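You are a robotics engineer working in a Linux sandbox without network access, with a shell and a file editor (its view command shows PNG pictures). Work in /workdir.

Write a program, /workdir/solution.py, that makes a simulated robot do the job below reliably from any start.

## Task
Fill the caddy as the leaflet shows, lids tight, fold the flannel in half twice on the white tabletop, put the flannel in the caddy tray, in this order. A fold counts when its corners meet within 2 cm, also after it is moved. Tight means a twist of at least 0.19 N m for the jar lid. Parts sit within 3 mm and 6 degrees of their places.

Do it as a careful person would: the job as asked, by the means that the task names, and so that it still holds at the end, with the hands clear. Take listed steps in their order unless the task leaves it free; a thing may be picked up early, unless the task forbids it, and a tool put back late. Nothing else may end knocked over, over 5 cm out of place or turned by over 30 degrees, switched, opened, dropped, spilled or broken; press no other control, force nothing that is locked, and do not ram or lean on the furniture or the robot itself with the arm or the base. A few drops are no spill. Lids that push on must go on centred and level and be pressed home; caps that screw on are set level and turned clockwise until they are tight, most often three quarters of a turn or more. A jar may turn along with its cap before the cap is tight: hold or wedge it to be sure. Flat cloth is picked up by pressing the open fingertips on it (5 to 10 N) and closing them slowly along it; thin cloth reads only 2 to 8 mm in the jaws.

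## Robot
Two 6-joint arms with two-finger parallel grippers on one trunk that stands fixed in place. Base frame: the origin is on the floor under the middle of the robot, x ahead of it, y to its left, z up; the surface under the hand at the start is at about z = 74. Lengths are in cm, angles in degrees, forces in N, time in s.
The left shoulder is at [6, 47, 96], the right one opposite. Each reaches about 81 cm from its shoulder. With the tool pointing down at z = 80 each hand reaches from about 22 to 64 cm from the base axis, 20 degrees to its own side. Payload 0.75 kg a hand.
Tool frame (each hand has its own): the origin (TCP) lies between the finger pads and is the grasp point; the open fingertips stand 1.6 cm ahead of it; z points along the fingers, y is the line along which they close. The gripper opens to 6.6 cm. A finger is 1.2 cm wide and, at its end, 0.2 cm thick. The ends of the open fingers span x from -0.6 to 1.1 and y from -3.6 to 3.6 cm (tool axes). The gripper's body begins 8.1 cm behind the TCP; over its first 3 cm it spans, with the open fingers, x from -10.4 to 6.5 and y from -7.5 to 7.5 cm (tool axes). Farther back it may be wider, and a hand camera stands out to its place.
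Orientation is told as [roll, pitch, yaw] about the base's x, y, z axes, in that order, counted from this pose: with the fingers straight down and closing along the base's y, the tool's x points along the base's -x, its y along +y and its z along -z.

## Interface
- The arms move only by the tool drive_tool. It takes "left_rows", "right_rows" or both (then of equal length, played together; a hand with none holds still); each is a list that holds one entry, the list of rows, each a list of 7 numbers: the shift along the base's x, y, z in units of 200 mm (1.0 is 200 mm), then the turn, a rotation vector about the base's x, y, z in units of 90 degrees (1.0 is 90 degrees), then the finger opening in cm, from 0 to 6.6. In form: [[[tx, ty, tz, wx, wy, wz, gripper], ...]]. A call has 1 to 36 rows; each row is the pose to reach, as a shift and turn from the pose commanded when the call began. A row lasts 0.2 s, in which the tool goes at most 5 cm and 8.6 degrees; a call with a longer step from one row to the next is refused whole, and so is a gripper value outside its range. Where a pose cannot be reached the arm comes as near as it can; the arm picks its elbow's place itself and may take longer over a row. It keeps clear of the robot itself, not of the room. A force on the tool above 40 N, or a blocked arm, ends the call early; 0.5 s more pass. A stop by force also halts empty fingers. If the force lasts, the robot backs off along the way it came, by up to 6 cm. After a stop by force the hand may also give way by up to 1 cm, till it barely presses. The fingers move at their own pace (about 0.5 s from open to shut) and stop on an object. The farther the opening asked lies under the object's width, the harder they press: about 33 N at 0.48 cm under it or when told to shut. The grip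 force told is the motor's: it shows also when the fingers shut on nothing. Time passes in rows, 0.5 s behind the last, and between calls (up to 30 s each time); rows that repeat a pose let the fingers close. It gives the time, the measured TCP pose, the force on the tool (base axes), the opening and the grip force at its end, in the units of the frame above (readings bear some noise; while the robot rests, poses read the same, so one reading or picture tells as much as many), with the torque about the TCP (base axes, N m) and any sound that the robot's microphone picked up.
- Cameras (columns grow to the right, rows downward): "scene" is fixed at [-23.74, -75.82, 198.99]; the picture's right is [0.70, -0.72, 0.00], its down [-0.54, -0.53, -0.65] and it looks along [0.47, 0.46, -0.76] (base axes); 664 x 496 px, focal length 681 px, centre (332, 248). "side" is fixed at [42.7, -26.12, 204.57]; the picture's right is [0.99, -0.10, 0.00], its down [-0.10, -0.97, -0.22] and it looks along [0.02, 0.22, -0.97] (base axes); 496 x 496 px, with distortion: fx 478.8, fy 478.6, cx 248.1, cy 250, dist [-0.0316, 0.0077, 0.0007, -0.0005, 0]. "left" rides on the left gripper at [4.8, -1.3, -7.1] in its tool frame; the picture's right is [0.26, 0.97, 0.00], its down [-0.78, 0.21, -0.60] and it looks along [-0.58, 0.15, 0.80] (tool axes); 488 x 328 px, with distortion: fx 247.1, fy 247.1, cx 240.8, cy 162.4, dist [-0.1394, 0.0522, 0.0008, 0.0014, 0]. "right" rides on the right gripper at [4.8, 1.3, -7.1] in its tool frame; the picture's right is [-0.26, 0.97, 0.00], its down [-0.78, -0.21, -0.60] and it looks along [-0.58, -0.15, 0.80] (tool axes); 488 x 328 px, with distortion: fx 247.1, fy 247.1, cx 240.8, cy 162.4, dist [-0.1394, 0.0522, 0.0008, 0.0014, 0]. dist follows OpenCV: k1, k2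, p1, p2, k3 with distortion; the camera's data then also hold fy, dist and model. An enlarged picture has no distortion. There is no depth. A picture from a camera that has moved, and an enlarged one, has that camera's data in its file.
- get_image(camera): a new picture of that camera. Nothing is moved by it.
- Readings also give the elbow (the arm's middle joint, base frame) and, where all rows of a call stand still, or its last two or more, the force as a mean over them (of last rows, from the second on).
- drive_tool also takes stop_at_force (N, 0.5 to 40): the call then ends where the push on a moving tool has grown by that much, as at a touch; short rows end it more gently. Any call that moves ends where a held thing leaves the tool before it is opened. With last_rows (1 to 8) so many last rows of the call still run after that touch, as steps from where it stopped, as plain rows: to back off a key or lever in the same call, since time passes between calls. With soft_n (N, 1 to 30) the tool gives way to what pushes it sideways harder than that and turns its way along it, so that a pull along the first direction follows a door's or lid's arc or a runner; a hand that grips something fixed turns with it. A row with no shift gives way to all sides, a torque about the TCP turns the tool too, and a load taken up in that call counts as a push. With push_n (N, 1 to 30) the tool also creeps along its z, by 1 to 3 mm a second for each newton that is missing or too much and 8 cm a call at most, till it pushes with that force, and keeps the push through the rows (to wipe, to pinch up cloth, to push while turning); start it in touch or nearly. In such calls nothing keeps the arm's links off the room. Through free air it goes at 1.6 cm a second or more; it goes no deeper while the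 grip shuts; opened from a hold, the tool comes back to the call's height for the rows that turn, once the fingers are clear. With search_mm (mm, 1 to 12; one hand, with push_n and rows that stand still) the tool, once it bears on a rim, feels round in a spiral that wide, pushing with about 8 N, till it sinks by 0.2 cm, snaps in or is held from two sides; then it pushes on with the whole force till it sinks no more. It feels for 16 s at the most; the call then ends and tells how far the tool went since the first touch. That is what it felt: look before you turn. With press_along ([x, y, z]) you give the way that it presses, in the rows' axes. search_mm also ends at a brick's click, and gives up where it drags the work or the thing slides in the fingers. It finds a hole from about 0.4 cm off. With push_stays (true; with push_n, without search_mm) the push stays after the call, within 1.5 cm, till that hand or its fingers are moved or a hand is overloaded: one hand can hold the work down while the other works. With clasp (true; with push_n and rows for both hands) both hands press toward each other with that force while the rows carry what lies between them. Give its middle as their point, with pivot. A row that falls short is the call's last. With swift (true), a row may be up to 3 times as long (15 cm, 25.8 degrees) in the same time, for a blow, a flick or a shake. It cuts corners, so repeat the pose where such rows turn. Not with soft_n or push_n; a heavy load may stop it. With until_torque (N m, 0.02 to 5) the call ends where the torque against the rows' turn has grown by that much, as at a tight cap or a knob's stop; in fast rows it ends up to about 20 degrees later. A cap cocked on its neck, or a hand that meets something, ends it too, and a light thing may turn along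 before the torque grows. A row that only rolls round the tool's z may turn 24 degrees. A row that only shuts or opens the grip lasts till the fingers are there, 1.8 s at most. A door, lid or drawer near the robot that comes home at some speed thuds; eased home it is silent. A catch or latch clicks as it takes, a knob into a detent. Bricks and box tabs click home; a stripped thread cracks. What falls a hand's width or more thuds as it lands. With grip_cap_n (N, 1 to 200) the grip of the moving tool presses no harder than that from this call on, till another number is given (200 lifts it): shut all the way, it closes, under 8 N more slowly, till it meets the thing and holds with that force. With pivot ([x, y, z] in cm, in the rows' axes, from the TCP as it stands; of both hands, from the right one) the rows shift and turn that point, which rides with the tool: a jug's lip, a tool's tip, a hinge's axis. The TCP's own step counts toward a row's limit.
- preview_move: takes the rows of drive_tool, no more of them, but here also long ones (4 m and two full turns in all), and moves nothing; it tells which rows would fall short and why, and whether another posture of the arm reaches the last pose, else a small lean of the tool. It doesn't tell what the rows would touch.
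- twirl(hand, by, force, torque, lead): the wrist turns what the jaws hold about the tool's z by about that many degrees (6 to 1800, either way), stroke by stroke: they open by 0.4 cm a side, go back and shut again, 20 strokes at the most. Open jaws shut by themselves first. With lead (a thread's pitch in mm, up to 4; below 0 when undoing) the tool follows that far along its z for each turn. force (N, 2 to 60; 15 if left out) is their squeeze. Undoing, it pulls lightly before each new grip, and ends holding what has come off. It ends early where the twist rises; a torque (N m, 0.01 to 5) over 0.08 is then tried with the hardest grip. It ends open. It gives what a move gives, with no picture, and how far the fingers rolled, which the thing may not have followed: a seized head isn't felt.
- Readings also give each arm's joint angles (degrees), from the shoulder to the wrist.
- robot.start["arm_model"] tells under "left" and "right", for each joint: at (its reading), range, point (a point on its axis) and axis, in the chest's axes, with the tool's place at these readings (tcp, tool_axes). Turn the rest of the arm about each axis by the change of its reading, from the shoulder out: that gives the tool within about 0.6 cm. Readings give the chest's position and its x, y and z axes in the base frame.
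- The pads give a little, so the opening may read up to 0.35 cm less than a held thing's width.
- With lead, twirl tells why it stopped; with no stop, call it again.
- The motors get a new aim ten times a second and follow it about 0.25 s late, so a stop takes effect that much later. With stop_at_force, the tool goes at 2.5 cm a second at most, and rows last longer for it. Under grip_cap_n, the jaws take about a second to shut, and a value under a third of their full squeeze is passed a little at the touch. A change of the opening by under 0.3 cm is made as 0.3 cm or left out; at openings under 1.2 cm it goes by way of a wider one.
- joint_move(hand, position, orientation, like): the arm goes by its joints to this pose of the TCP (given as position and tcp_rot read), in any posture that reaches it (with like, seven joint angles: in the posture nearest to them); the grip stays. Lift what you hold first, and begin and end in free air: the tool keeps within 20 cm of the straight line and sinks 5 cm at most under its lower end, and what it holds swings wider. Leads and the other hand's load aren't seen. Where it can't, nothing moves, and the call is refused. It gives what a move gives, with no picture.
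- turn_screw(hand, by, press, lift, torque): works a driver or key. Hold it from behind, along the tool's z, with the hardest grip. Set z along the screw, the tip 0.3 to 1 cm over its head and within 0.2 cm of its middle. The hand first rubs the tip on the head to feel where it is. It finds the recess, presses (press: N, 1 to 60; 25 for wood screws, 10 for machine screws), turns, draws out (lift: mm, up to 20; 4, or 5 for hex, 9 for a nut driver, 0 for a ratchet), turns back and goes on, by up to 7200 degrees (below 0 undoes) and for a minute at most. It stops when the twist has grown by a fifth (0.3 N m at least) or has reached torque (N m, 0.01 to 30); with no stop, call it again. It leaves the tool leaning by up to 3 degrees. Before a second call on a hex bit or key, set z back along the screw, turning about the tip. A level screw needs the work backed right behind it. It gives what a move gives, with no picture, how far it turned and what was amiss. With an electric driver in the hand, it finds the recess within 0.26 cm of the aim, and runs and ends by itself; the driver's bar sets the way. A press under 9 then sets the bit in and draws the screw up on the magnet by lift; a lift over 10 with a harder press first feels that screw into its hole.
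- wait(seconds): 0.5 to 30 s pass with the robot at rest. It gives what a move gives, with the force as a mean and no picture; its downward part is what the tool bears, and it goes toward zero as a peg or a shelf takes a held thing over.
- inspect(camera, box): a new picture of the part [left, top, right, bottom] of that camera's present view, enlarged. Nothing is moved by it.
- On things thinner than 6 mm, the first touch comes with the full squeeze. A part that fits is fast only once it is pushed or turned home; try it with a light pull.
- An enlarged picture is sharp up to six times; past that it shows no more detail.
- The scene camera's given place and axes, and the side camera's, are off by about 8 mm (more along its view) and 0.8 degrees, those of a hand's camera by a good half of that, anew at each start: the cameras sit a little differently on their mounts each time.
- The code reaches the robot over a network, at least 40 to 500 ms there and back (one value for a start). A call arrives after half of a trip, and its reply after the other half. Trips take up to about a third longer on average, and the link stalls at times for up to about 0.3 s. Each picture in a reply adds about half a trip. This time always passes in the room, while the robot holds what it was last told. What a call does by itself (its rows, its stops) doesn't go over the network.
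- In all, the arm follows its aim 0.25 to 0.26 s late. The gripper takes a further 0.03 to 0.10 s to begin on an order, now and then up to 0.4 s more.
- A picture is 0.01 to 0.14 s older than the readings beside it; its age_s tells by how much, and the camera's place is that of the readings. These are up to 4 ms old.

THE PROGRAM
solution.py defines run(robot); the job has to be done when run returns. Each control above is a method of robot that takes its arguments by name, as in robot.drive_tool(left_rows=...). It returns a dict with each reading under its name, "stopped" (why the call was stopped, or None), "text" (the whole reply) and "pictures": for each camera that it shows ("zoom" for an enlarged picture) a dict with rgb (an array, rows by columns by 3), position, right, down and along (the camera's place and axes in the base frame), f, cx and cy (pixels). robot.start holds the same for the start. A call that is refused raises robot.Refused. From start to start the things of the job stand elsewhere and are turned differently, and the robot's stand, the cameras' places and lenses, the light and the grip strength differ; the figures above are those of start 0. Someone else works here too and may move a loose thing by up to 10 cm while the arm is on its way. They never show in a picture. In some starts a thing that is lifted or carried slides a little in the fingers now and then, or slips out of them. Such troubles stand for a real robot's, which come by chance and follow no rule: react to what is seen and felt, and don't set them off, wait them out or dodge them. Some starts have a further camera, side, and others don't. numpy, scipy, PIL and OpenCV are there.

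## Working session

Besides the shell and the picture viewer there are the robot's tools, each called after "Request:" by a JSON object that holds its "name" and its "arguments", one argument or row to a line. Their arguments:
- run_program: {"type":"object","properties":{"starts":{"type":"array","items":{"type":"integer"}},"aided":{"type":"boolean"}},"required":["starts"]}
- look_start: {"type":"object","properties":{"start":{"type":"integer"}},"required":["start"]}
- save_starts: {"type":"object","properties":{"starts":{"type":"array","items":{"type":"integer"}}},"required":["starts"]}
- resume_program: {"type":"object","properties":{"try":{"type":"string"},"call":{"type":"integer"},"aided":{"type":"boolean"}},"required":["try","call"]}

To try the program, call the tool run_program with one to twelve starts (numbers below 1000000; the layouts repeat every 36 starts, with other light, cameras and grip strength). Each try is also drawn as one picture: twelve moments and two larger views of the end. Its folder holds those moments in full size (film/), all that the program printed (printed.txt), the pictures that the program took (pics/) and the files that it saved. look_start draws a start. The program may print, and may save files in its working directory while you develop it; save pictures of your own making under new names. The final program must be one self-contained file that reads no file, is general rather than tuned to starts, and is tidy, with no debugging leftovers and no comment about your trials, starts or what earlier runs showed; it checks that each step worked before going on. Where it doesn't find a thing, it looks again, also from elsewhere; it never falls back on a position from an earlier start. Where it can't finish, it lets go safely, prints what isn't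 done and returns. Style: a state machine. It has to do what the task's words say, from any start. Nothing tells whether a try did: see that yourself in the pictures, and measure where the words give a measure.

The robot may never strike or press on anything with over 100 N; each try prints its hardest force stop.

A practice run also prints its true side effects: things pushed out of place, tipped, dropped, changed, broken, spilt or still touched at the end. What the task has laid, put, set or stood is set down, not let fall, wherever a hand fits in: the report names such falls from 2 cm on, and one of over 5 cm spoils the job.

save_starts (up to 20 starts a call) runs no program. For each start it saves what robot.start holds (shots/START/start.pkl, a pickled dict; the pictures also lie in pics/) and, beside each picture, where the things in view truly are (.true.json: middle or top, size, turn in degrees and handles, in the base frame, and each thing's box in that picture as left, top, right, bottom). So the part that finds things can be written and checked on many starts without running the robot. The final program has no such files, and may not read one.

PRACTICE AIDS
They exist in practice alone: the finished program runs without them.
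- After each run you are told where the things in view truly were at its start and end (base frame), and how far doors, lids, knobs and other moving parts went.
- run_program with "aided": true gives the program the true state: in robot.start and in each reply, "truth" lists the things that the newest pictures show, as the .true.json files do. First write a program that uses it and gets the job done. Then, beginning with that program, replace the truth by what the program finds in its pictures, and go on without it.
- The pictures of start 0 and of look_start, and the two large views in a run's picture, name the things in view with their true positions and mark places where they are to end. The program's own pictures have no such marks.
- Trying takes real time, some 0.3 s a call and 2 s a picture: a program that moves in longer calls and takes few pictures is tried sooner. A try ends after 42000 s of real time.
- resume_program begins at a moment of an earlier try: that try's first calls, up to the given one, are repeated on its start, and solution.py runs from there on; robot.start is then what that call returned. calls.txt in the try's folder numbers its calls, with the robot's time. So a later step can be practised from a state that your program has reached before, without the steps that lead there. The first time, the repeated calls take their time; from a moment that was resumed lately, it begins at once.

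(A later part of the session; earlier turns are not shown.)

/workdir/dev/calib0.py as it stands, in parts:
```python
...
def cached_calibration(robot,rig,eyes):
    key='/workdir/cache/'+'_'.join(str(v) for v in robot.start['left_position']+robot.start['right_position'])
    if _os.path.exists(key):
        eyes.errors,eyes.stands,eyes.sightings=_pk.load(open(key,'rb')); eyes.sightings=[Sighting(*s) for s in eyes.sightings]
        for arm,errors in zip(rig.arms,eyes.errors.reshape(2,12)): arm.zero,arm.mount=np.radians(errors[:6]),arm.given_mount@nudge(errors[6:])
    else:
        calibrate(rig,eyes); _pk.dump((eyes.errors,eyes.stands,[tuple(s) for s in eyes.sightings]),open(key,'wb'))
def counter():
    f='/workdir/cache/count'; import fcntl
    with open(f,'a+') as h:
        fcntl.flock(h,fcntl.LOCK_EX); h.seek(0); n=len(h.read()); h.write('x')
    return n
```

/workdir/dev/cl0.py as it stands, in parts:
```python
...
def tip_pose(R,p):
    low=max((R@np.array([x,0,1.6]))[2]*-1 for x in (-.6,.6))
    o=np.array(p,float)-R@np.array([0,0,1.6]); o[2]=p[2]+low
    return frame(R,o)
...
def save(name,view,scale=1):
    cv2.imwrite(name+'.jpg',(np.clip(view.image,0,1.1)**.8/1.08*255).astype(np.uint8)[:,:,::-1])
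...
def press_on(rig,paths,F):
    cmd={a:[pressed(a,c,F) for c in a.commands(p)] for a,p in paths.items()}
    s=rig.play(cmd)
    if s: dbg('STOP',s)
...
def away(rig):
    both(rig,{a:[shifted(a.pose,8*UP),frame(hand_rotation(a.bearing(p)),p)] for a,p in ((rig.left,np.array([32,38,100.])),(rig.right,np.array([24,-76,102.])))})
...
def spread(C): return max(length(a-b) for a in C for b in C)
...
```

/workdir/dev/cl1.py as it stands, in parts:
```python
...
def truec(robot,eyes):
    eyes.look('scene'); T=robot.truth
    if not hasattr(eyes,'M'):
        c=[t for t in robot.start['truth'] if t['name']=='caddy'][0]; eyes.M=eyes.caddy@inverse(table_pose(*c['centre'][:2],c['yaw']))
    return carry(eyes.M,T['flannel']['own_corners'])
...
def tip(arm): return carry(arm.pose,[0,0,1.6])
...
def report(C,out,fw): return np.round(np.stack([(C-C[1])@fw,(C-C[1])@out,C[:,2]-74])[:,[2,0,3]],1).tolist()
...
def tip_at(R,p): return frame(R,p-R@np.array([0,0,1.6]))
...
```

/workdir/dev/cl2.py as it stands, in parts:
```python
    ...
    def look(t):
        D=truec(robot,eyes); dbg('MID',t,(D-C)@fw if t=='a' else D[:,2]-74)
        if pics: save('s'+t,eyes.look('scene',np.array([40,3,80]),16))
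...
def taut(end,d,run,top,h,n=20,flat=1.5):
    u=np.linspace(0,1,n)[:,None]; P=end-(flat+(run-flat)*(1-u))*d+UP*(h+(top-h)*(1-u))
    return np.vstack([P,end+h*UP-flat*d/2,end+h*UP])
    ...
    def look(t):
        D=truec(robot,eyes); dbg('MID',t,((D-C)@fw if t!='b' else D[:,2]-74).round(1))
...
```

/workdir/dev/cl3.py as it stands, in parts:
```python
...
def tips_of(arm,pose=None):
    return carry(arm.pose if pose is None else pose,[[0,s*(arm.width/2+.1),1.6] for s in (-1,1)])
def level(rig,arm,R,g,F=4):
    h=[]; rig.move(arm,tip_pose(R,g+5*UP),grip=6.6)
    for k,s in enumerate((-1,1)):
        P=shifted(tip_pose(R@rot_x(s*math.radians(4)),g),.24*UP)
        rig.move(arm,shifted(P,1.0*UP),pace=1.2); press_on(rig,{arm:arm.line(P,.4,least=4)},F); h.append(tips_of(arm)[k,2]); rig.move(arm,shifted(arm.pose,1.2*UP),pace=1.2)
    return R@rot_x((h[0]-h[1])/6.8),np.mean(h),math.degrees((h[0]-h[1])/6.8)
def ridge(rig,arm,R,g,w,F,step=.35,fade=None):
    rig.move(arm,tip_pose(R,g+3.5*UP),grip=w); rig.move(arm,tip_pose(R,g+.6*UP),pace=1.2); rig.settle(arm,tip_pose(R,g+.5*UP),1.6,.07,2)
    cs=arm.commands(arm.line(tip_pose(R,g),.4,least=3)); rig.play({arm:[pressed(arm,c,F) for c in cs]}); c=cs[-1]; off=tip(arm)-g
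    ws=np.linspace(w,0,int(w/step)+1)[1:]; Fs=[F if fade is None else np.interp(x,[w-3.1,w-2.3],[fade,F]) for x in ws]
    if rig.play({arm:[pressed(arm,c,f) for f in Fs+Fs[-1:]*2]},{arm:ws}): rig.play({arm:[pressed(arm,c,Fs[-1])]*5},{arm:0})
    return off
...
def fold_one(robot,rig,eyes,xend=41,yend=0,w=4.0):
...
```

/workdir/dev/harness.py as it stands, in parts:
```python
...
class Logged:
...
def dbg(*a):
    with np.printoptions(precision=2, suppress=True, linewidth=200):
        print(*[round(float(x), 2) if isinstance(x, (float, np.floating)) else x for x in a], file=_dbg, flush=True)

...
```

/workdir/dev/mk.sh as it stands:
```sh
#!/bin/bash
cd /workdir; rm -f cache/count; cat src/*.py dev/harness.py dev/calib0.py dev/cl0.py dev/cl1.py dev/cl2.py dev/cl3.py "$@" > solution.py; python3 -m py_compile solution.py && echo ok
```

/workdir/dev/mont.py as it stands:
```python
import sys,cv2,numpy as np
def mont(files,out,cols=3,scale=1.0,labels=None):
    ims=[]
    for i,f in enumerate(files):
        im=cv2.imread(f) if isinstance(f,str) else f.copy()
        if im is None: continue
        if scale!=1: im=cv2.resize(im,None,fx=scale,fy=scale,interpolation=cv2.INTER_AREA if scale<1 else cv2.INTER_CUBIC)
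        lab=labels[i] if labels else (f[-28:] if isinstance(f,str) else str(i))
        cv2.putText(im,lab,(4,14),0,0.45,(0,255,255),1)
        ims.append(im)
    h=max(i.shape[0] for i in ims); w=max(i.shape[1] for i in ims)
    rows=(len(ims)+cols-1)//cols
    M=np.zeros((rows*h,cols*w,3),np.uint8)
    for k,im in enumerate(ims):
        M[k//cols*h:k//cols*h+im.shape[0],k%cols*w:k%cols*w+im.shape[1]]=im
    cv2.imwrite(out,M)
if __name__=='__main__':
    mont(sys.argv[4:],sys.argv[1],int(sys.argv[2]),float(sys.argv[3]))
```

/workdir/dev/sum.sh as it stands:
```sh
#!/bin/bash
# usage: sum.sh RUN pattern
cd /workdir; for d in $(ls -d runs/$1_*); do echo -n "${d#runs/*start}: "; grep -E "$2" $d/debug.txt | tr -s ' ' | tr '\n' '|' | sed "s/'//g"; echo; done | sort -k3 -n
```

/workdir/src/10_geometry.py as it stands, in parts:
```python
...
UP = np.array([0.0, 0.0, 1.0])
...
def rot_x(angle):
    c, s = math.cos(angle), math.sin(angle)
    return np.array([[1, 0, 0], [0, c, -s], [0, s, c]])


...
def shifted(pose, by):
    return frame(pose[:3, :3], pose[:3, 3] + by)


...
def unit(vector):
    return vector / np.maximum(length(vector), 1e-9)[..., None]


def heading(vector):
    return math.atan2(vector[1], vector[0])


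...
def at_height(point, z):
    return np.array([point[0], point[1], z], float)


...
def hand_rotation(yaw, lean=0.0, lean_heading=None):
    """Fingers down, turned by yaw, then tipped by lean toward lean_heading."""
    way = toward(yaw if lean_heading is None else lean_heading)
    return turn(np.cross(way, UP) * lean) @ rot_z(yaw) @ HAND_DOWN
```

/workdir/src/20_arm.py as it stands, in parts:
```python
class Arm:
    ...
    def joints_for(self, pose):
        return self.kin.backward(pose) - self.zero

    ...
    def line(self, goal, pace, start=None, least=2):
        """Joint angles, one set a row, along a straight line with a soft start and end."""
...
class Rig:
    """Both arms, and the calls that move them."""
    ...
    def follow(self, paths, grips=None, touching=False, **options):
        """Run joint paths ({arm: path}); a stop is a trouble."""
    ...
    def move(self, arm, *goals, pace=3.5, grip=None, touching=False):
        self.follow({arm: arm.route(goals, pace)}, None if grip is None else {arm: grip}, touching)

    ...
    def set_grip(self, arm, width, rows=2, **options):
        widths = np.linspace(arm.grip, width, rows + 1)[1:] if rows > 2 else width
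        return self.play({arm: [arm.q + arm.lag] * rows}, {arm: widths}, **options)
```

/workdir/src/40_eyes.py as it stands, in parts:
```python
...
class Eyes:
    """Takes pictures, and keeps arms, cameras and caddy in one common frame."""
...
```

Request:
{"name": "run_program", "arguments": {
  "starts": [33,69,105,141,177,213,249,285],
  "aided": true
}}

```text
start 33: the program ran to its end; ended at 154 s after 83 calls; force stops 0; side effects: none; picture: runs/031_start33/film.png
truly, at the start (base frame, cm): caddy middle [46.9, -31.0, 75.5], turned 70.0 degrees; soaking jar middle [32.6, 28.0, 76.8], turned -9.0 degrees; ring sieve middle [32.9, 40.0, 76.3], turned 20.0 degrees; silver wash bottle middle [48.6, 54.4, 78.5], turned 135.0 degrees; eye loupe middle [44.2, 34.2, 76.2], turned -122.0 degrees; ring brush middle [26.3, 32.2, 78.5], turned -59.0 degrees; jar lid middle [54.0, 41.6, 74.7], turned 42.0 degrees; bottle cap middle [50.0, 23.3, 75.0], turned -127.0 degrees; flannel middle [47.0, 6.3, 74.2], its own corners [[30.8, 19.1, 74.1], [33.7, -9.3, 74.3], [63.2, -6.6, 74.1], [60.5, 21.9, 74.1]], 97% lying open; white tabletop top [56.2, 7.5, 74.0], turned -90.0 degrees; caddy tray top [42.6, -29.5, 74.8], turned 70.0 degrees
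truly, at the end (base frame, cm): caddy middle [46.9, -31.0, 75.5], turned 70.0 degrees; soaking jar middle [32.6, 28.0, 76.8], turned -9.0 degrees; ring sieve middle [32.9, 40.0, 76.3], turned 20.0 degrees; silver wash bottle middle [48.6, 54.4, 78.5], turned 135.0 degrees; eye loupe middle [44.2, 34.2, 76.2], turned -122.0 degrees; ring brush middle [26.3, 32.2, 78.5], turned -59.0 degrees; jar lid middle [54.0, 41.6, 74.7], turned 42.0 degrees; bottle cap middle [50.0, 23.3, 75.0], turned -127.0 degrees; flannel middle [34.5, 0.8, 74.4], its own corners [[27.8, 11.1, 74.3], [26.1, -10.4, 74.3], [28.0, -14.0, 74.1], [27.7, 15.5, 74.2]], 49% lying open; white tabletop top [56.2, 7.5, 74.0], turned -90.0 degrees; caddy tray top [42.6, -29.5, 74.8], turned 70.0 degrees

start 69: the program ran to its end; ended at 158 s after 82 calls; force stops 0; side effects: none; picture: runs/031_start69/film.png
truly, at the start (base frame, cm): caddy middle [46.9, -31.1, 75.5], turned 70.0 degrees; soaking jar middle [32.6, 27.9, 76.8], turned -9.0 degrees; ring sieve middle [32.9, 40.0, 76.3], turned 20.0 degrees; silver wash bottle middle [48.6, 54.3, 78.5], turned 135.0 degrees; eye loupe middle [44.2, 34.2, 76.2], turned -122.0 degrees; ring brush middle [26.3, 32.2, 78.5], turned -59.0 degrees; jar lid middle [54.0, 41.6, 74.7], turned 42.0 degrees; bottle cap middle [50.0, 23.3, 75.0], turned -127.0 degrees; flannel middle [47.0, 6.3, 74.2], its own corners [[30.8, 19.1, 74.1], [33.6, -9.3, 74.3], [63.2, -6.6, 74.1], [60.5, 21.9, 74.1]], 97% lying open; white tabletop top [56.2, 7.5, 74.0], turned -90.0 degrees; caddy tray top [42.6, -29.5, 74.8], turned 70.0 degrees
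truly, at the end (base frame, cm): caddy middle [46.9, -31.1, 75.5], turned 70.0 degrees; soaking jar middle [32.6, 27.9, 76.8], turned -9.0 degrees; ring sieve middle [32.9, 40.0, 76.3], turned 20.0 degrees; silver wash bottle middle [48.6, 54.3, 78.5], turned 135.0 degrees; eye loupe middle [44.2, 34.2, 76.2], turned -122.0 degrees; ring brush middle [26.3, 32.2, 78.5], turned -59.0 degrees; jar lid middle [54.0, 41.6, 74.7], turned 42.0 degrees; bottle cap middle [50.0, 23.3, 75.0], turned -127.0 degrees; flannel middle [36.6, 1.1, 74.8], its own corners [[31.5, 12.7, 74.3], [34.7, -9.5, 74.2], [31.9, -13.8, 74.1], [29.6, 14.6, 74.2]], 43% lying open; white tabletop top [56.2, 7.5, 74.0], turned -90.0 degrees; caddy tray top [42.6, -29.5, 74.8], turned 70.0 degrees

start 105: the program ran to its end; ended at 182 s after 82 calls; force stops 0; side effects: none; picture: runs/031_start105/film.png
truly, at the start (base frame, cm): caddy middle [46.9, -31.1, 75.5], turned 70.0 degrees; soaking jar middle [32.6, 27.9, 76.8], turned -9.0 degrees; ring sieve middle [32.9, 40.0, 76.3], turned 20.0 degrees; silver wash bottle middle [48.6, 54.3, 78.5], turned 135.0 degrees; eye loupe middle [44.2, 34.2, 76.2], turned -122.0 degrees; ring brush middle [26.3, 32.2, 78.5], turned -59.0 degrees; jar lid middle [54.0, 41.6, 74.7], turned 42.0 degrees; bottle cap middle [50.0, 23.3, 75.0], turned -127.0 degrees; flannel middle [47.0, 6.3, 74.2], its own corners [[30.8, 19.1, 74.1], [33.6, -9.3, 74.3], [63.2, -6.6, 74.1], [60.5, 21.9, 74.1]], 97% lying open; white tabletop top [56.2, 7.5, 74.0], turned -90.0 degrees; caddy tray top [42.6, -29.5, 74.8], turned 70.0 degrees
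truly, at the end (base frame, cm): caddy middle [46.9, -31.1, 75.5], turned 70.0 degrees; soaking jar middle [32.6, 27.9, 76.8], turned -9.0 degrees; ring sieve middle [32.9, 40.0, 76.3], turned 20.0 degrees; silver wash bottle middle [48.6, 54.3, 78.5], turned 135.0 degrees; eye loupe middle [44.2, 34.2, 76.2], turned -122.0 degrees; ring brush middle [26.3, 32.2, 78.5], turned -59.0 degrees; jar lid middle [54.0, 41.6, 74.7], turned 42.0 degrees; bottle cap middle [50.0, 23.3, 75.0], turned -127.0 degrees; flannel middle [35.8, 1.1, 74.6], its own corners [[28.5, 9.2, 74.3], [32.2, -7.5, 74.2], [30.9, -14.4, 74.1], [28.6, 15.1, 74.2]], 46% lying open; white tabletop top [56.2, 7.5, 74.0], turned -90.0 degrees; caddy tray top [42.6, -29.5, 74.8], turned 70.0 degrees

start 141: the program ran to its end; ended at 133 s after 55 calls; force stops 0; side effects: none; picture: runs/031_start141/film.png
truly, at the start (base frame, cm): caddy middle [46.9, -31.1, 75.5], turned 70.0 degrees; soaking jar middle [32.6, 27.9, 76.8], turned -9.0 degrees; ring sieve middle [32.9, 40.0, 76.3], turned 20.0 degrees; silver wash bottle middle [48.6, 54.3, 78.5], turned 135.0 degrees; eye loupe middle [44.2, 34.2, 76.2], turned -122.0 degrees; ring brush middle [26.3, 32.2, 78.5], turned -59.0 degrees; jar lid middle [54.0, 41.6, 74.7], turned 42.0 degrees; bottle cap middle [50.0, 23.3, 75.0], turned -127.0 degrees; flannel middle [47.0, 6.3, 74.2], its own corners [[30.8, 19.1, 74.1], [33.6, -9.3, 74.3], [63.2, -6.6, 74.1], [60.5, 21.9, 74.1]], 97% lying open; white tabletop top [56.2, 7.5, 74.0], turned -90.0 degrees; caddy tray top [42.6, -29.5, 74.8], turned 70.0 degrees
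truly, at the end (base frame, cm): caddy middle [46.9, -31.1, 75.5], turned 70.0 degrees; soaking jar middle [32.6, 27.9, 76.8], turned -9.0 degrees; ring sieve middle [32.9, 40.0, 76.3], turned 20.0 degrees; silver wash bottle middle [48.6, 54.3, 78.5], turned 135.0 degrees; eye loupe middle [44.2, 34.2, 76.2], turned -122.0 degrees; ring brush middle [26.3, 32.2, 78.5], turned -59.0 degrees; jar lid middle [54.0, 41.6, 74.7], turned 42.0 degrees; bottle cap middle [50.0, 23.3, 75.0], turned -127.0 degrees; flannel middle [34.7, 0.4, 74.4], its own corners [[26.6, 11.9, 74.1], [26.6, -10.6, 74.5], [27.5, -13.3, 74.1], [28.2, 15.0, 74.2]], 49% lying open; white tabletop top [56.2, 7.5, 74.0], turned -90.0 degrees; caddy tray top [42.6, -29.5, 74.8], turned 70.0 degrees

start 177: the program ran to its end; ended at 159 s after 82 calls; force stops 0; side effects: none; picture: runs/031_start177/film.png
truly, at the start (base frame, cm): caddy middle [46.9, -31.1, 75.5], turned 70.0 degrees; soaking jar middle [32.6, 27.9, 76.8], turned -9.0 degrees; ring sieve middle [32.9, 40.0, 76.3], turned 20.0 degrees; silver wash bottle middle [48.6, 54.3, 78.5], turned 135.0 degrees; eye loupe middle [44.2, 34.2, 76.2], turned -122.0 degrees; ring brush middle [26.3, 32.2, 78.5], turned -59.0 degrees; jar lid middle [54.0, 41.6, 74.7], turned 42.0 degrees; bottle cap middle [50.0, 23.3, 75.0], turned -127.0 degrees; flannel middle [47.0, 6.3, 74.2], its own corners [[30.8, 19.1, 74.1], [33.6, -9.3, 74.3], [63.2, -6.6, 74.1], [60.5, 21.9, 74.1]], 97% lying open; white tabletop top [56.2, 7.5, 74.0], turned -90.0 degrees; caddy tray top [42.6, -29.5, 74.8], turned 70.0 degrees
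truly, at the end (base frame, cm): caddy middle [46.9, -31.1, 75.5], turned 70.0 degrees; soaking jar middle [32.6, 27.9, 76.8], turned -9.0 degrees; ring sieve middle [32.9, 40.0, 76.3], turned 20.0 degrees; silver wash bottle middle [48.6, 54.3, 78.5], turned 135.0 degrees; eye loupe middle [44.2, 34.2, 76.2], turned -122.0 degrees; ring brush middle [26.3, 32.2, 78.5], turned -59.0 degrees; jar lid middle [54.0, 41.6, 74.7], turned 42.0 degrees; bottle cap middle [50.0, 23.3, 75.0], turned -127.0 degrees; flannel middle [36.3, 0.3, 74.6], its own corners [[30.0, 14.1, 74.1], [31.6, -11.3, 74.3], [30.3, -14.4, 74.1], [32.5, 9.6, 74.1]], 45% lying open; white tabletop top [56.2, 7.5, 74.0], turned -90.0 degrees; caddy tray top [42.6, -29.5, 74.8], turned 70.0 degrees

start 213: the program ran to its end; ended at 164 s after 79 calls; force stops 0; side effects: none; picture: runs/031_start213/film.png
truly, at the start (base frame, cm): caddy middle [46.9, -31.0, 75.5], turned 70.0 degrees; soaking jar middle [32.6, 28.0, 76.8], turned -9.0 degrees; ring sieve middle [32.9, 40.0, 76.3], turned 20.0 degrees; silver wash bottle middle [48.6, 54.4, 78.5], turned 135.0 degrees; eye loupe middle [44.2, 34.2, 76.2], turned -122.0 degrees; ring brush middle [26.3, 32.2, 78.5], turned -59.0 degrees; jar lid middle [54.0, 41.6, 74.7], turned 42.0 degrees; bottle cap middle [50.0, 23.3, 75.0], turned -127.0 degrees; flannel middle [47.0, 6.3, 74.2], its own corners [[30.8, 19.1, 74.1], [33.7, -9.3, 74.3], [63.2, -6.6, 74.1], [60.5, 21.9, 74.1]], 97% lying open; white tabletop top [56.2, 7.5, 74.0], turned -90.0 degrees; caddy tray top [42.6, -29.5, 74.8], turned 70.0 degrees
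truly, at the end (base frame, cm): caddy middle [46.9, -31.0, 75.5], turned 70.0 degrees; soaking jar middle [32.6, 28.0, 76.8], turned -9.0 degrees; ring sieve middle [32.9, 40.0, 76.3], turned 20.0 degrees; silver wash bottle middle [48.6, 54.4, 78.5], turned 135.0 degrees; eye loupe middle [44.2, 34.2, 76.2], turned -122.0 degrees; ring brush middle [26.3, 32.2, 78.5], turned -59.0 degrees; jar lid middle [54.0, 41.6, 74.7], turned 42.0 degrees; bottle cap middle [50.0, 23.3, 75.0], turned -127.0 degrees; flannel middle [33.6, -0.5, 74.6], its own corners [[25.0, 6.7, 74.1], [26.7, -10.7, 74.5], [24.6, -10.6, 74.1], [27.3, 13.5, 74.2]], 44% lying open; white tabletop top [56.2, 7.5, 74.0], turned -90.0 degrees; caddy tray top [42.6, -29.5, 74.8], turned 70.0 degrees

start 249: the program ran to its end; ended at 173 s after 83 calls; force stops 0; side effects: none; picture: runs/031_start249/film.png
truly, at the start (base frame, cm): caddy middle [46.9, -31.0, 75.5], turned 70.0 degrees; soaking jar middle [32.6, 28.0, 76.8], turned -9.0 degrees; ring sieve middle [32.9, 40.0, 76.3], turned 20.0 degrees; silver wash bottle middle [48.6, 54.4, 78.5], turned 135.0 degrees; eye loupe middle [44.2, 34.2, 76.2], turned -122.0 degrees; ring brush middle [26.3, 32.2, 78.5], turned -59.0 degrees; jar lid middle [54.0, 41.6, 74.7], turned 42.0 degrees; bottle cap middle [50.0, 23.3, 75.0], turned -127.0 degrees; flannel middle [47.0, 6.3, 74.2], its own corners [[30.8, 19.1, 74.1], [33.7, -9.3, 74.3], [63.2, -6.6, 74.1], [60.5, 21.9, 74.1]], 97% lying open; white tabletop top [56.2, 7.5, 74.0], turned -90.0 degrees; caddy tray top [42.6, -29.5, 74.8], turned 70.0 degrees
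truly, at the end (base frame, cm): caddy middle [46.9, -31.0, 75.5], turned 70.0 degrees; soaking jar middle [32.6, 28.0, 76.8], turned -9.0 degrees; ring sieve middle [32.9, 40.0, 76.3], turned 20.0 degrees; silver wash bottle middle [48.6, 54.4, 78.5], turned 135.0 degrees; eye loupe middle [44.2, 34.2, 76.2], turned -122.0 degrees; ring brush middle [26.3, 32.2, 78.5], turned -59.0 degrees; jar lid middle [54.0, 41.6, 74.7], turned 42.0 degrees; bottle cap middle [50.0, 23.3, 75.0], turned -127.0 degrees; flannel middle [36.8, -0.9, 74.5], its own corners [[29.7, 7.5, 74.2], [32.7, -14.8, 74.4], [30.1, -15.7, 74.1], [30.1, 13.6, 74.1]], 48% lying open; white tabletop top [56.2, 7.5, 74.0], turned -90.0 degrees; caddy tray top [42.6, -29.5, 74.8], turned 70.0 degrees

start 285: the program ran to its end; ended at 169 s after 80 calls; force stops 0; side effects: none; picture: runs/031_start285/film.png
truly, at the start (base frame, cm): caddy middle [46.9, -31.1, 75.5], turned 70.0 degrees; soaking jar middle [32.6, 27.9, 76.8], turned -9.0 degrees; ring sieve middle [32.9, 40.0, 76.3], turned 20.0 degrees; silver wash bottle middle [48.6, 54.3, 78.5], turned 135.0 degrees; eye loupe middle [44.2, 34.2, 76.2], turned -122.0 degrees; ring brush middle [26.3, 32.2, 78.5], turned -59.0 degrees; jar lid middle [54.0, 41.6, 74.7], turned 42.0 degrees; bottle cap middle [50.0, 23.3, 75.0], turned -127.0 degrees; flannel middle [47.0, 6.3, 74.2], its own corners [[30.8, 19.1, 74.1], [33.6, -9.3, 74.3], [63.2, -6.6, 74.1], [60.5, 21.9, 74.1]], 97% lying open; white tabletop top [56.2, 7.5, 74.0], turned -90.0 degrees; caddy tray top [42.6, -29.5, 74.8], turned 70.0 degrees
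truly, at the end (base frame, cm): caddy middle [46.9, -31.1, 75.5], turned 70.0 degrees; soaking jar middle [32.6, 27.9, 76.8], turned -9.0 degrees; ring sieve middle [32.9, 40.0, 76.3], turned 20.0 degrees; silver wash bottle middle [48.6, 54.3, 78.5], turned 135.0 degrees; eye loupe middle [44.2, 34.2, 76.2], turned -122.0 degrees; ring brush middle [26.3, 32.2, 78.5], turned -59.0 degrees; jar lid middle [54.0, 41.6, 74.7], turned 42.0 degrees; bottle cap middle [50.0, 23.3, 75.0], turned -127.0 degrees; flannel middle [34.8, 0.5, 74.7], its own corners [[28.1, 13.0, 74.3], [27.4, -5.5, 74.1], [28.0, -15.0, 74.1], [27.9, 14.7, 74.2]], 48% lying open; white tabletop top [56.2, 7.5, 74.0], turned -90.0 degrees; caddy tray top [42.6, -29.5, 74.8], turned 70.0 degrees
```

```bash
cd /workdir && dev/sum.sh 031 'GAP|width' | cut -c1-200; cat runs/031_*/debug.txt | grep -E "^P |CRASH|Trouble|STOP" | tr -s ' ' | sort -k2,2 -k3,3 -k4,4n
```

```text
69: width stopped in row 7 (left hand): the held t 0.21 0.21 [-0.02 -0.03 -0.01] [-0.04 -0.01 -0.11] [-0.02 -0.17 -0. ] [-0.05 -0.03 0.12]|GAP1 [0.7 0.1] [ 0.7 -0. ] len 29.8 29.9|
213: width 0.19 0.19 [-0.01 -0.12 0.16] [ 0.02 0.04 -0.1 ] [ 0.3 -0.24 0.16] [ 0.2 0.17 -0.1 ]|GAP1 [0.5 0.1] [ 0.5 -0. ] len 29.7 29.8|
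285: width 0.19 0.2 [-0.14 0.01 -0.04] [-0.02 -0.02 -0.06] [ 0.11 -0.09 -0.03] [ 0.11 0.05 -0.08]|GAP1 [0.5 0.2] [0.3 0.1] len 29.7 29.8|
105: width 0.2 0.2 [-0.05 -0.07 0.02] [-0.16 0.01 -0.07] [ 0.14 -0.1 0.01] [ 0.06 0.1 -0.07]|GAP1 [0.6 0.1] [0.3 0.1] len 29.8 29.8|
33: width 0.2 0.2 [-0.09 0.03 0.05] [-0.21 -0.04 -0.08] [ 0.11 -0.09 0.03] [ 0.01 -0.04 -0.12]|GAP1 [0.6 0.2] [0.3 0.2] len 29.8 29.8|
177: width 0.21 0.25 [-0.1 0.11 -0.09] [ 0.01 -0. -0.13] [-0.04 0.1 -0.12] [ 0.28 0.13 -0.14]|GAP1 [0.7 0.2] [0.2 0.1] len 29.8 29.9|
141: width 0.22 0.24 [-0.06 -0.02 0.04] [-0.06 0.05 -0.07] [ 0.1 -0.04 0.03] [-0.07 0.1 -0.08]|GAP1 [0.5 0.2] [0.1 0.1] len 29.8 29.9|
249: width 0.28 0.2 [-0.21 0.06 -0.09] [-0.05 -0.01 -0.08] [-0.11 -0. -0.12] [ 0.05 0.13 -0.07]|GAP1 [0.7 0.2] [0.3 0.1] len 29.8 29.9|
P 3.4 4 3.7 0 tilt 0.15 z -0.04 off -0.01 W 0.29 [-0.2 0.4 0.5 -0.1] [-0.8 1.1 1.2 -0.7]
P 3.4 4 3.7 1 tilt -0.05 z 0.05 off -0.04 W 0.19 [0.5 0. 0. 0.2] [ 1.8 0. -0.1 0.3]
P 3.4 4 7.4 -1 tilt 0.44 z 0.04 off -0.08 W 0.2 [-0.7 -0.2 -0.3 -0.1] [-1.4 1. -0.6 -0.3]
P 3.4 4 7.4 0 tilt -0.79 z -0.04 off -0.07 W 0.2 [-1.1 1.7 1.1 -0. ] [-3.1 4.5 1. -0. ]
P 3.4 4 11.5 -1 tilt -0.63 z -0.0 off -0.02 W 0.0 [-0.2 1.2 1.3 -0.1] [-0.2 0.9 0.9 -0.1]
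P 3.4 4 11.5 1 tilt -0.58 z 0.01 off 0.02 W 0.19 [-1.9 0.2 0.1 -1.4] [-5. 1.1 0.1 -0.8]
P 3.4 8 3.7 0 tilt -0.24 z -0.07 off 0.02 W 0.21 [-0.4 0.8 0.7 0.2] [-1.6 2.1 0.9 -0.3]
P 3.4 8 3.7 1 tilt 0.02 z 0.1 off 0.03 W 0.22 [ 0.7 -0.4 -0.3 0.1] [-0.3 -0.4 -0.3 0.2]
P 3.4 8 7.4 -1 tilt 0.12 z -0.05 off -0.06 W 0.19 [0. 0.3 0.3 0. ] [ 0. 3.2 -0. 0. ]
P 3.4 8 7.4 0 tilt 0.07 z -0.06 off -0.03 W 0.22 [-1.2 1.9 1.3 0.1] [-2.9 3.9 1.1 0.1]
P 3.4 8 11.5 1 tilt -0.42 z 0.11 off 0.08 W 0.17 [-1.6 0.1 0. -0.7] [-1.9 0.1 0. -0.1]
P 4.2 4 3.7 0 tilt 0.51 z -0.12 off -0.14 W 0.38 [-0.6 0.2 0.2 -0.6] [-1.6 1.4 1.4 -1.6]
P 4.2 4 7.4 -1 tilt -0.71 z 0.06 off 0.04 W 0.21 [0. 0.8 0.7 0. ] [-0.2 2.9 -0. 0. ]
P 4.2 4 7.4 0 tilt 0.39 z -0.09 off -0.03 W 0.34 [-1.6 1.7 0.7 -0.5] [-3.7 3.6 0.4 -0.5]
P 4.2 4 11.5 -1 tilt 0.08 z 0.01 off -0.1 W 0.26 [-0.9 1.8 2.2 -0.9] [-1.9 3.4 6.3 -1.9]
P 4.2 4 11.5 1 tilt -0.06 z 0.02 off -0.04 W 0.32 [-1.8 0. 0. -1.5] [-4.8 0.7 0.8 -5.2]
P 4.2 8 3.7 0 tilt -0.41 z -0.02 off -0.03 W 0.42 [-0.5 0.7 0.6 0.1] [-1.6 1.6 0.4 -0.5]
P 4.2 8 3.7 1 tilt -0.13 z 0.24 off 0.03 W 0.22 [ 0.3 -0.2 -0.3 0.1] [-3.1 -0.3 -0.4 0.2]
P 4.2 8 7.4 -1 tilt 0.36 z 0.01 off 0.04 W 0.22 [-0. 1. 0.4 0. ] [-0. 4.1 -0.6 0. ]
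P 4.2 8 7.4 0 tilt 0.32 z -0.05 off -0.12 W 0.19 [-1.6 1.9 0.7 -0. ] [-3.7 4.8 0.5 -0. ]
P 4.2 8 11.5 -1 tilt 0.42 z -0.02 off 0.06 W 0.2 [-0.3 1.5 0.6 -0.3] [-0.2 5.5 0.5 -0.3]
P 4.2 8 11.5 1 tilt -0.45 z 0.14 off 0.04 W 0.36 [-1.6 0.2 0. -0.6] [-5.6 0.7 0. 0.1]
 raise Trouble(stop)
CRASH in(robot)
<run_path>.Trouble: stopped in row 4 (right hand): the held thing left the tool; the commanded pose is now the measured one
```

```bash
cd /workdir
cat > dev/exp23.py <<'E'
VS=[(3.0,4,4.2),(3.7,2.5,4.2),(4.5,4,4.2),(5.2,2.5,4.2),(2.2,4,4.2),(7.4,2,4.2)]
def touch(rig,arm,g,F):
    R=hand_rotation(0)@rot_x(math.radians(4)); P=shifted(tip_pose(R,g),.24*UP)
    rig.move(arm,shifted(P,1.2*UP),pace=2,grip=6.6); press_on(rig,{arm:arm.line(P,.4,least=4)},F); h=tips_of(arm)[:,2].min()-74; rig.move(arm,shifted(arm.pose,2*UP),pace=1.2); return h
def main(robot):
    robot=Logged(robot); n=counter(); rig=Rig(robot); eyes=Eyes(rig); cached_calibration(robot,rig,eyes); s,F,w=VS[n%6]; dbg('VAR',n,s,F,w)
    C=fold_one(robot,rig,eyes); arm=rig.left
    ax=unit(at_height(C[3]+C[0]-C[2]-C[1],0)); fw=np.cross(ax,UP); m=C.mean(0)
    rig.move(arm,tip_pose(hand_rotation(0),m+8*UP+10*ax))
    dbg('TOUCH',*[np.array([touch(rig,arm,at_height(m+k*fw+9*ax,z),f) for f in (2,4,8)]) for k,z in ((-2,73.9),(2.5,74.0))])
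    g=at_height(m+(14.6-s)*fw,74.2); R,z,t=level(rig,arm,hand_rotation(heading(fw)),g,F=2.5)
    off=ridge(rig,arm,R,at_height(g,z),w,F); D=truec(robot,eyes); wd=arm.width; a=tip(arm)
    rig.move(arm,tip_at(R,a+6*UP),pace=1.2); save('h0',eyes.look('scene',a-3*fw+3*UP,13))
    rig.move(arm,tip_at(R,a+19*UP),pace=1.2); E=truec(robot,eyes); save('h1',eyes.look('scene',a-3*fw+11*UP,13))
    dbg('P',z-74,off@ax,'W',wd,((D-C)@ax).round(1),'hang',np.stack([(E-a)@fw,(E-a)@ax,E[:,2]-74]).round(1).tolist())
    P=taut(at_height(a+17*ax,74.25),ax,19,17,.9); rig.move(arm,tip_at(R,P[0]+2*UP),pace=1.5); rig.follow({arm:[arm.joints_for(tip_at(R,p)) for p in P]})
    rig.set_grip(arm,4,4); rig.move(arm,shifted(arm.pose,5*UP+ax),pace=1.5); away(rig)
    G=truec(robot,eyes); save('h2',eyes.look('scene',a+10*ax-3*fw,13)); dbg('FOLD2',report(G,ax,fw),'SPREAD',spread(G))
E
dev/mk.sh dev/exp23.py; python3 dev/dry.py 6 2>&1 | tail -12
```

```text
ok
dry 2 done
REACH left [36.6 -1.7 94.8] [-58.  56.  20.  -0. 103. -58.]
dry 3 done
REACH left [39.8  0.3 93.8] [-54.  55.  24.  -0. 100. -54.]
REACH left [39.8  0.3 94.1] [-54.  56.  22.  -0. 102. -54.]
REACH left [39.4  0.  94.2] [-54.  57.  21.  -0. 102. -55.]
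REACH left [39.1 -0.2 95. ] [-55.  56.  21.  -0. 102. -55.]
REACH left [38.8 -0.4 95.7] [-55.  55.  21.  -0. 102. -55.]
REACH left [39.3 -0.8 92.5] [-55.  59.  19.  -0. 102. -55.]
REACH left [40.1 -0.7 91.9] [-54.  60.  18.  -0. 101. -55.]
dry 4 done
dry 5 done
```

```bash
cd /workdir && sed -i 's/C=fold_one(robot,rig,eyes); arm=rig.left/C=fold_one(robot,rig,eyes,39.5,5); arm=rig.left/; s/a+17\*ax,74.25),ax,19/a+17*ax,74.25),ax,17/; s/a+10\*ax-3/a+10*ax-3/' dev/exp23.py; dev/mk.sh dev/exp23.py; python3 dev/dry.py 6 2>&1 | tail -12
```

```text
ok
dry 0 done
dry 1 done
dry 2 done
dry 3 done
dry 4 done
dry 5 done
```

Request:
{"name": "run_program", "arguments": {
  "starts": [33,69,105,141,177,213],
  "aided": true
}}

```text
start 33: the program ran to its end; ended at 116 s after 66 calls; force stops 0; side effects: none; picture: runs/032_start33/film.png
truly, at the start (base frame, cm): caddy middle [46.9, -31.0, 75.5], turned 70.0 degrees; soaking jar middle [32.6, 28.0, 76.8], turned -9.0 degrees; ring sieve middle [32.9, 40.0, 76.3], turned 20.0 degrees; silver wash bottle middle [48.6, 54.4, 78.5], turned 135.0 degrees; eye loupe middle [44.2, 34.2, 76.2], turned -122.0 degrees; ring brush middle [26.3, 32.2, 78.5], turned -59.0 degrees; jar lid middle [54.0, 41.6, 74.7], turned 42.0 degrees; bottle cap middle [50.0, 23.3, 75.0], turned -127.0 degrees; flannel middle [47.0, 6.3, 74.2], its own corners [[30.8, 19.1, 74.1], [33.7, -9.3, 74.3], [63.2, -6.6, 74.1], [60.5, 21.9, 74.1]], 97% lying open; white tabletop top [56.2, 7.5, 74.0], turned -90.0 degrees; caddy tray top [42.6, -29.5, 74.8], turned 70.0 degrees
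truly, at the end (base frame, cm): caddy middle [46.9, -31.0, 75.5], turned 70.0 degrees; soaking jar middle [32.6, 28.0, 76.8], turned -9.0 degrees; ring sieve middle [32.9, 40.0, 76.3], turned 20.0 degrees; silver wash bottle middle [48.6, 54.4, 78.5], turned 135.0 degrees; eye loupe middle [44.2, 34.2, 76.2], turned -122.0 degrees; ring brush middle [26.3, 32.2, 78.5], turned -59.0 degrees; jar lid middle [54.0, 41.6, 74.7], turned 42.0 degrees; bottle cap middle [50.0, 23.3, 75.0], turned -127.0 degrees; flannel middle [38.4, 14.1, 75.1], its own corners [[35.2, 7.1, 74.1], [32.2, 6.0, 74.4], [40.7, 2.8, 74.1], [41.5, 5.9, 74.1]], 28% lying open; white tabletop top [56.2, 7.5, 74.0], turned -90.0 degrees; caddy tray top [42.6, -29.5, 74.8], turned 70.0 degrees

start 69: the program ran to its end; ended at 121 s after 66 calls; force stops 0; side effects: none; picture: runs/032_start69/film.png
truly, at the start (base frame, cm): caddy middle [46.9, -31.1, 75.5], turned 70.0 degrees; soaking jar middle [32.6, 27.9, 76.8], turned -9.0 degrees; ring sieve middle [32.9, 40.0, 76.3], turned 20.0 degrees; silver wash bottle middle [48.6, 54.3, 78.5], turned 135.0 degrees; eye loupe middle [44.2, 34.2, 76.2], turned -122.0 degrees; ring brush middle [26.3, 32.2, 78.5], turned -59.0 degrees; jar lid middle [54.0, 41.6, 74.7], turned 42.0 degrees; bottle cap middle [50.0, 23.3, 75.0], turned -127.0 degrees; flannel middle [47.0, 6.3, 74.2], its own corners [[30.8, 19.1, 74.1], [33.6, -9.3, 74.3], [63.2, -6.6, 74.1], [60.5, 21.9, 74.1]], 97% lying open; white tabletop top [56.2, 7.5, 74.0], turned -90.0 degrees; caddy tray top [42.6, -29.5, 74.8], turned 70.0 degrees
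truly, at the end (base frame, cm): caddy middle [46.9, -31.1, 75.5], turned 70.0 degrees; soaking jar middle [32.6, 27.9, 76.8], turned -9.0 degrees; ring sieve middle [32.9, 40.0, 76.3], turned 20.0 degrees; silver wash bottle middle [48.6, 54.3, 78.5], turned 135.0 degrees; eye loupe middle [44.2, 34.2, 76.2], turned -122.0 degrees; ring brush middle [26.3, 32.2, 78.5], turned -59.0 degrees; jar lid middle [54.0, 41.6, 74.7], turned 42.0 degrees; bottle cap middle [50.0, 23.3, 75.0], turned -127.0 degrees; flannel middle [36.1, 13.6, 75.0], its own corners [[33.9, 15.3, 74.1], [28.0, 7.2, 74.3], [38.8, 1.1, 74.1], [36.5, 11.8, 74.3]], 32% lying open; white tabletop top [56.2, 7.5, 74.0], turned -90.0 degrees; caddy tray top [42.6, -29.5, 74.8], turned 70.0 degrees

start 105: the program ran to its end; ended at 120 s after 65 calls; force stops 0; side effects: none; picture: runs/032_start105/film.png
truly, at the start (base frame, cm): caddy middle [46.9, -31.1, 75.5], turned 70.0 degrees; soaking jar middle [32.6, 27.9, 76.8], turned -9.0 degrees; ring sieve middle [32.9, 40.0, 76.3], turned 20.0 degrees; silver wash bottle middle [48.6, 54.3, 78.5], turned 135.0 degrees; eye loupe middle [44.2, 34.2, 76.2], turned -122.0 degrees; ring brush middle [26.3, 32.2, 78.5], turned -59.0 degrees; jar lid middle [54.0, 41.6, 74.7], turned 42.0 degrees; bottle cap middle [50.0, 23.3, 75.0], turned -127.0 degrees; flannel middle [47.0, 6.3, 74.2], its own corners [[30.8, 19.1, 74.1], [33.6, -9.3, 74.3], [63.2, -6.6, 74.1], [60.5, 21.9, 74.1]], 97% lying open; white tabletop top [56.2, 7.5, 74.0], turned -90.0 degrees; caddy tray top [42.6, -29.5, 74.8], turned 70.0 degrees
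truly, at the end (base frame, cm): caddy middle [46.9, -31.1, 75.5], turned 70.0 degrees; soaking jar middle [32.6, 27.9, 76.8], turned -9.0 degrees; ring sieve middle [32.9, 40.0, 76.3], turned 20.0 degrees; silver wash bottle middle [48.6, 54.3, 78.5], turned 135.0 degrees; eye loupe middle [44.2, 34.2, 76.2], turned -122.0 degrees; ring brush middle [26.3, 32.2, 78.5], turned -59.0 degrees; jar lid middle [54.0, 41.6, 74.7], turned 42.0 degrees; bottle cap middle [50.0, 23.3, 75.0], turned -127.0 degrees; flannel middle [34.6, 16.3, 75.0], its own corners [[28.8, 10.6, 74.1], [30.8, 8.2, 74.6], [31.7, 7.4, 74.3], [31.4, 7.8, 74.1]], 25% lying open; white tabletop top [56.2, 7.5, 74.0], turned -90.0 degrees; caddy tray top [42.6, -29.5, 74.8], turned 70.0 degrees

start 141: the program ran to its end; ended at 128 s after 65 calls; force stops 0; side effects: none; picture: runs/032_start141/film.png
truly, at the start (base frame, cm): caddy middle [46.9, -31.1, 75.5], turned 70.0 degrees; soaking jar middle [32.6, 27.9, 76.8], turned -9.0 degrees; ring sieve middle [32.9, 40.0, 76.3], turned 20.0 degrees; silver wash bottle middle [48.6, 54.3, 78.5], turned 135.0 degrees; eye loupe middle [44.2, 34.2, 76.2], turned -122.0 degrees; ring brush middle [26.3, 32.2, 78.5], turned -59.0 degrees; jar lid middle [54.0, 41.6, 74.7], turned 42.0 degrees; bottle cap middle [50.0, 23.3, 75.0], turned -127.0 degrees; flannel middle [47.0, 6.3, 74.2], its own corners [[30.8, 19.1, 74.1], [33.6, -9.3, 74.3], [63.2, -6.6, 74.1], [60.5, 21.9, 74.1]], 97% lying open; white tabletop top [56.2, 7.5, 74.0], turned -90.0 degrees; caddy tray top [42.6, -29.5, 74.8], turned 70.0 degrees
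truly, at the end (base frame, cm): caddy middle [46.9, -31.1, 75.5], turned 70.0 degrees; soaking jar middle [32.6, 27.9, 76.8], turned -9.0 degrees; ring sieve middle [32.9, 40.0, 76.3], turned 20.0 degrees; silver wash bottle middle [48.6, 54.3, 78.5], turned 135.0 degrees; eye loupe middle [44.2, 34.2, 76.2], turned -122.0 degrees; ring brush middle [26.3, 32.2, 78.5], turned -59.0 degrees; jar lid middle [54.0, 41.6, 74.7], turned 42.0 degrees; bottle cap middle [50.0, 23.3, 75.0], turned -127.0 degrees; flannel middle [36.0, 14.2, 75.0], its own corners [[29.8, 8.1, 74.1], [30.8, 6.9, 74.4], [37.5, 2.7, 74.1], [37.9, 11.1, 74.6]], 28% lying open; white tabletop top [56.2, 7.5, 74.0], turned -90.0 degrees; caddy tray top [42.6, -29.5, 74.8], turned 70.0 degrees

start 177: the program ran to its end; ended at 119 s after 65 calls; force stops 0; side effects: none; picture: runs/032_start177/film.png
truly, at the start (base frame, cm): caddy middle [46.9, -31.1, 75.5], turned 70.0 degrees; soaking jar middle [32.6, 27.9, 76.8], turned -9.0 degrees; ring sieve middle [32.9, 40.0, 76.3], turned 20.0 degrees; silver wash bottle middle [48.6, 54.3, 78.5], turned 135.0 degrees; eye loupe middle [44.2, 34.2, 76.2], turned -122.0 degrees; ring brush middle [26.3, 32.2, 78.5], turned -59.0 degrees; jar lid middle [54.0, 41.6, 74.7], turned 42.0 degrees; bottle cap middle [50.0, 23.3, 75.0], turned -127.0 degrees; flannel middle [47.0, 6.3, 74.2], its own corners [[30.8, 19.1, 74.1], [33.6, -9.3, 74.3], [63.2, -6.6, 74.1], [60.5, 21.9, 74.1]], 97% lying open; white tabletop top [56.2, 7.5, 74.0], turned -90.0 degrees; caddy tray top [42.6, -29.5, 74.8], turned 70.0 degrees
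truly, at the end (base frame, cm): caddy middle [46.9, -31.1, 75.5], turned 70.0 degrees; soaking jar middle [32.6, 28.3, 76.8], turned -9.0 degrees; ring sieve middle [32.9, 40.0, 76.3], turned 20.0 degrees; silver wash bottle middle [48.6, 54.3, 78.5], turned 135.0 degrees; eye loupe middle [44.2, 34.2, 76.2], turned -122.0 degrees; ring brush middle [26.3, 32.2, 78.5], turned -59.0 degrees; jar lid middle [54.0, 41.6, 74.7], turned 42.0 degrees; bottle cap middle [50.0, 23.3, 75.0], turned -127.0 degrees; flannel middle [34.3, 12.8, 75.0], its own corners [[26.3, 9.9, 74.1], [26.7, 8.7, 74.7], [37.5, -1.5, 74.1], [36.3, 14.7, 74.1]], 29% lying open; white tabletop top [56.2, 7.5, 74.0], turned -90.0 degrees; caddy tray top [42.6, -29.5, 74.8], turned 70.0 degrees

start 213: the program ran to its end; ended at 124 s after 64 calls; force stops 0; side effects: none; picture: runs/032_start213/film.png
truly, at the start (base frame, cm): caddy middle [46.9, -31.0, 75.5], turned 70.0 degrees; soaking jar middle [32.6, 28.0, 76.8], turned -9.0 degrees; ring sieve middle [32.9, 40.0, 76.3], turned 20.0 degrees; silver wash bottle middle [48.6, 54.4, 78.5], turned 135.0 degrees; eye loupe middle [44.2, 34.2, 76.2], turned -122.0 degrees; ring brush middle [26.3, 32.2, 78.5], turned -59.0 degrees; jar lid middle [54.0, 41.6, 74.7], turned 42.0 degrees; bottle cap middle [50.0, 23.3, 75.0], turned -127.0 degrees; flannel middle [47.0, 6.3, 74.2], its own corners [[30.8, 19.1, 74.1], [33.7, -9.3, 74.3], [63.2, -6.6, 74.1], [60.5, 21.9, 74.1]], 97% lying open; white tabletop top [56.2, 7.5, 74.0], turned -90.0 degrees; caddy tray top [42.6, -29.5, 74.8], turned 70.0 degrees
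truly, at the end (base frame, cm): caddy middle [46.9, -31.0, 75.5], turned 70.0 degrees; soaking jar middle [32.6, 28.0, 76.8], turned -9.0 degrees; ring sieve middle [32.9, 40.0, 76.3], turned 20.0 degrees; silver wash bottle middle [48.6, 54.4, 78.5], turned 135.0 degrees; eye loupe middle [44.2, 34.2, 76.2], turned -122.0 degrees; ring brush middle [26.3, 32.2, 78.5], turned -59.0 degrees; jar lid middle [54.0, 41.6, 74.7], turned 42.0 degrees; bottle cap middle [50.0, 23.3, 75.0], turned -127.0 degrees; flannel middle [36.4, 14.1, 74.9], its own corners [[32.5, 7.1, 74.1], [33.1, 6.6, 74.8], [36.8, 2.5, 74.1], [37.8, 11.3, 74.4]], 28% lying open; white tabletop top [56.2, 7.5, 74.0], turned -90.0 degrees; caddy tray top [42.6, -29.5, 74.8], turned 70.0 degrees
```

```bash
cd /workdir && dev/sum.sh 032 'VAR|GAP|TOUCH|^P |FOLD2|Trouble|STOP' | cut -c1-420; python3 dev/mont.py view/m.png 6 0.6 runs/032_*/h0.jpg runs/032_*/h1.jpg runs/032_*/h2.jpg
```

```text
105: VAR 0 3.0 4 4.2|GAP1 [0.2 0.1] [0.1 0.1] len 29.8 29.8|TOUCH [-0.06 -0.07 -0.05] [0.16 0.17 0.15]|P 0.11 0.03 W 0.45 [-0.5 0.5 0.5 -0.4] hang [[-6.8, -4.8, -4.3, -5.3], [1.3, 1.2, 1.6, 2.0], [3.6, 3.6, 2.6, 2.8]]|FOLD2 [[0.9, -2.0, 0.6], [-0.8, 2.4, -0.4], [0.3, 0.1, 0.1]] SPREAD 4.32|
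213: VAR 1 3.7 2.5 4.2|GAP1 [0.2 0.2] [0.1 0.1] len 29.7 29.8|TOUCH [0.04 0.04 0.03] [0.28 0.25 0.26]|P 0.25 -0.07 W 0.22 [-0.6 0.7 -0. -0. ] hang [[-4.4, -3.5, -0.2, -0.1], [1.0, -1.6, -3.5, 3.1], [3.2, 3.4, 0.1, 0.1]]|FOLD2 [[3.7, -0.6, 4.8], [-4.1, 0.5, 4.6], [0.1, 0.1, 0.4]] SPREAD 8.86|
141: VAR 2 4.5 4 4.2|GAP1 [ 0.4 -0.2] [ 1.2 -0.2] len 29.8 29.82|TOUCH [-0.05 -0.05 -0.03] [0.2 0.18 0.18]|P 0.14 -0.02 W 0.2 [-0.7 1. 0.4 0.1] hang [[-5.8, -5.2, 0.7, 0.4], [2.4, -1.6, -3.0, 3.3], [3.8, 3.8, 0.1, 0.1]]|FOLD2 [[6.6, -1.0, 7.2], [-4.4, 1.2, 4.0], [0.1, 0.1, 0.6]] SPREAD 9.4|
69: VAR 3 5.2 2.5 4.2|GAP1 [1.1 0.1] [0.9 0.2] len 29.81 29.7|TOUCH [-0.08 -0.09 -0.09] [0.16 0.17 0.12]|P 0.09 -0.09 W 0.19 [-0.8 1.3 0.1 -0.1] hang [[-5.1, -6.0, 2.4, 0.6], [2.4, -1.9, -5.6, 5.6], [4.1, 4.5, 0.1, 0.1]]|FOLD2 [[10.7, 6.0, 8.6], [-6.3, 8.0, 4.5], [0.1, 0.1, 0.3]] SPREAD 15.02|
33: VAR 4 2.2 4 4.2|GAP1 [0.3 0.3] [0. 0.1] len 29.7 29.9|TOUCH [-0.05 -0.04 -0.05] [0.17 0.17 0.17]|P 0.16 0.16 W 0.21 [-0.3 0.6 0.1 -0. ] hang [[-4.0, -5.6, 0.6, 0.9], [0.2, -2.9, -2.7, -0.4], [3.4, 3.9, 1.2, 0.5]]|FOLD2 [[8.5, 3.0, 9.3], [-3.2, 1.1, -0.1], [0.1, 0.1, 0.1]] SPREAD 9.31|
177: VAR 5 7.4 2 4.2|GAP1 [ 0.2 -0. ] [ 0.2 -0. ] len 29.8 29.8|TOUCH [-0.16 -0.17 -0.14] [0.09 0.08 0.06]|P -0.02 -0.09 W 0.19 [-1.6 1.7 0.5 -0.3] hang [[-5.1, -6.2, -0.0, 2.7], [3.2, 0.5, -8.4, 8.2], [5.3, 5.5, 0.1, 0.1]]|FOLD2 [[10.7, -0.4, 9.7], [-10.3, 1.2, 5.9], [0.1, 0.1, 0.1]] SPREAD 16.24|
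```

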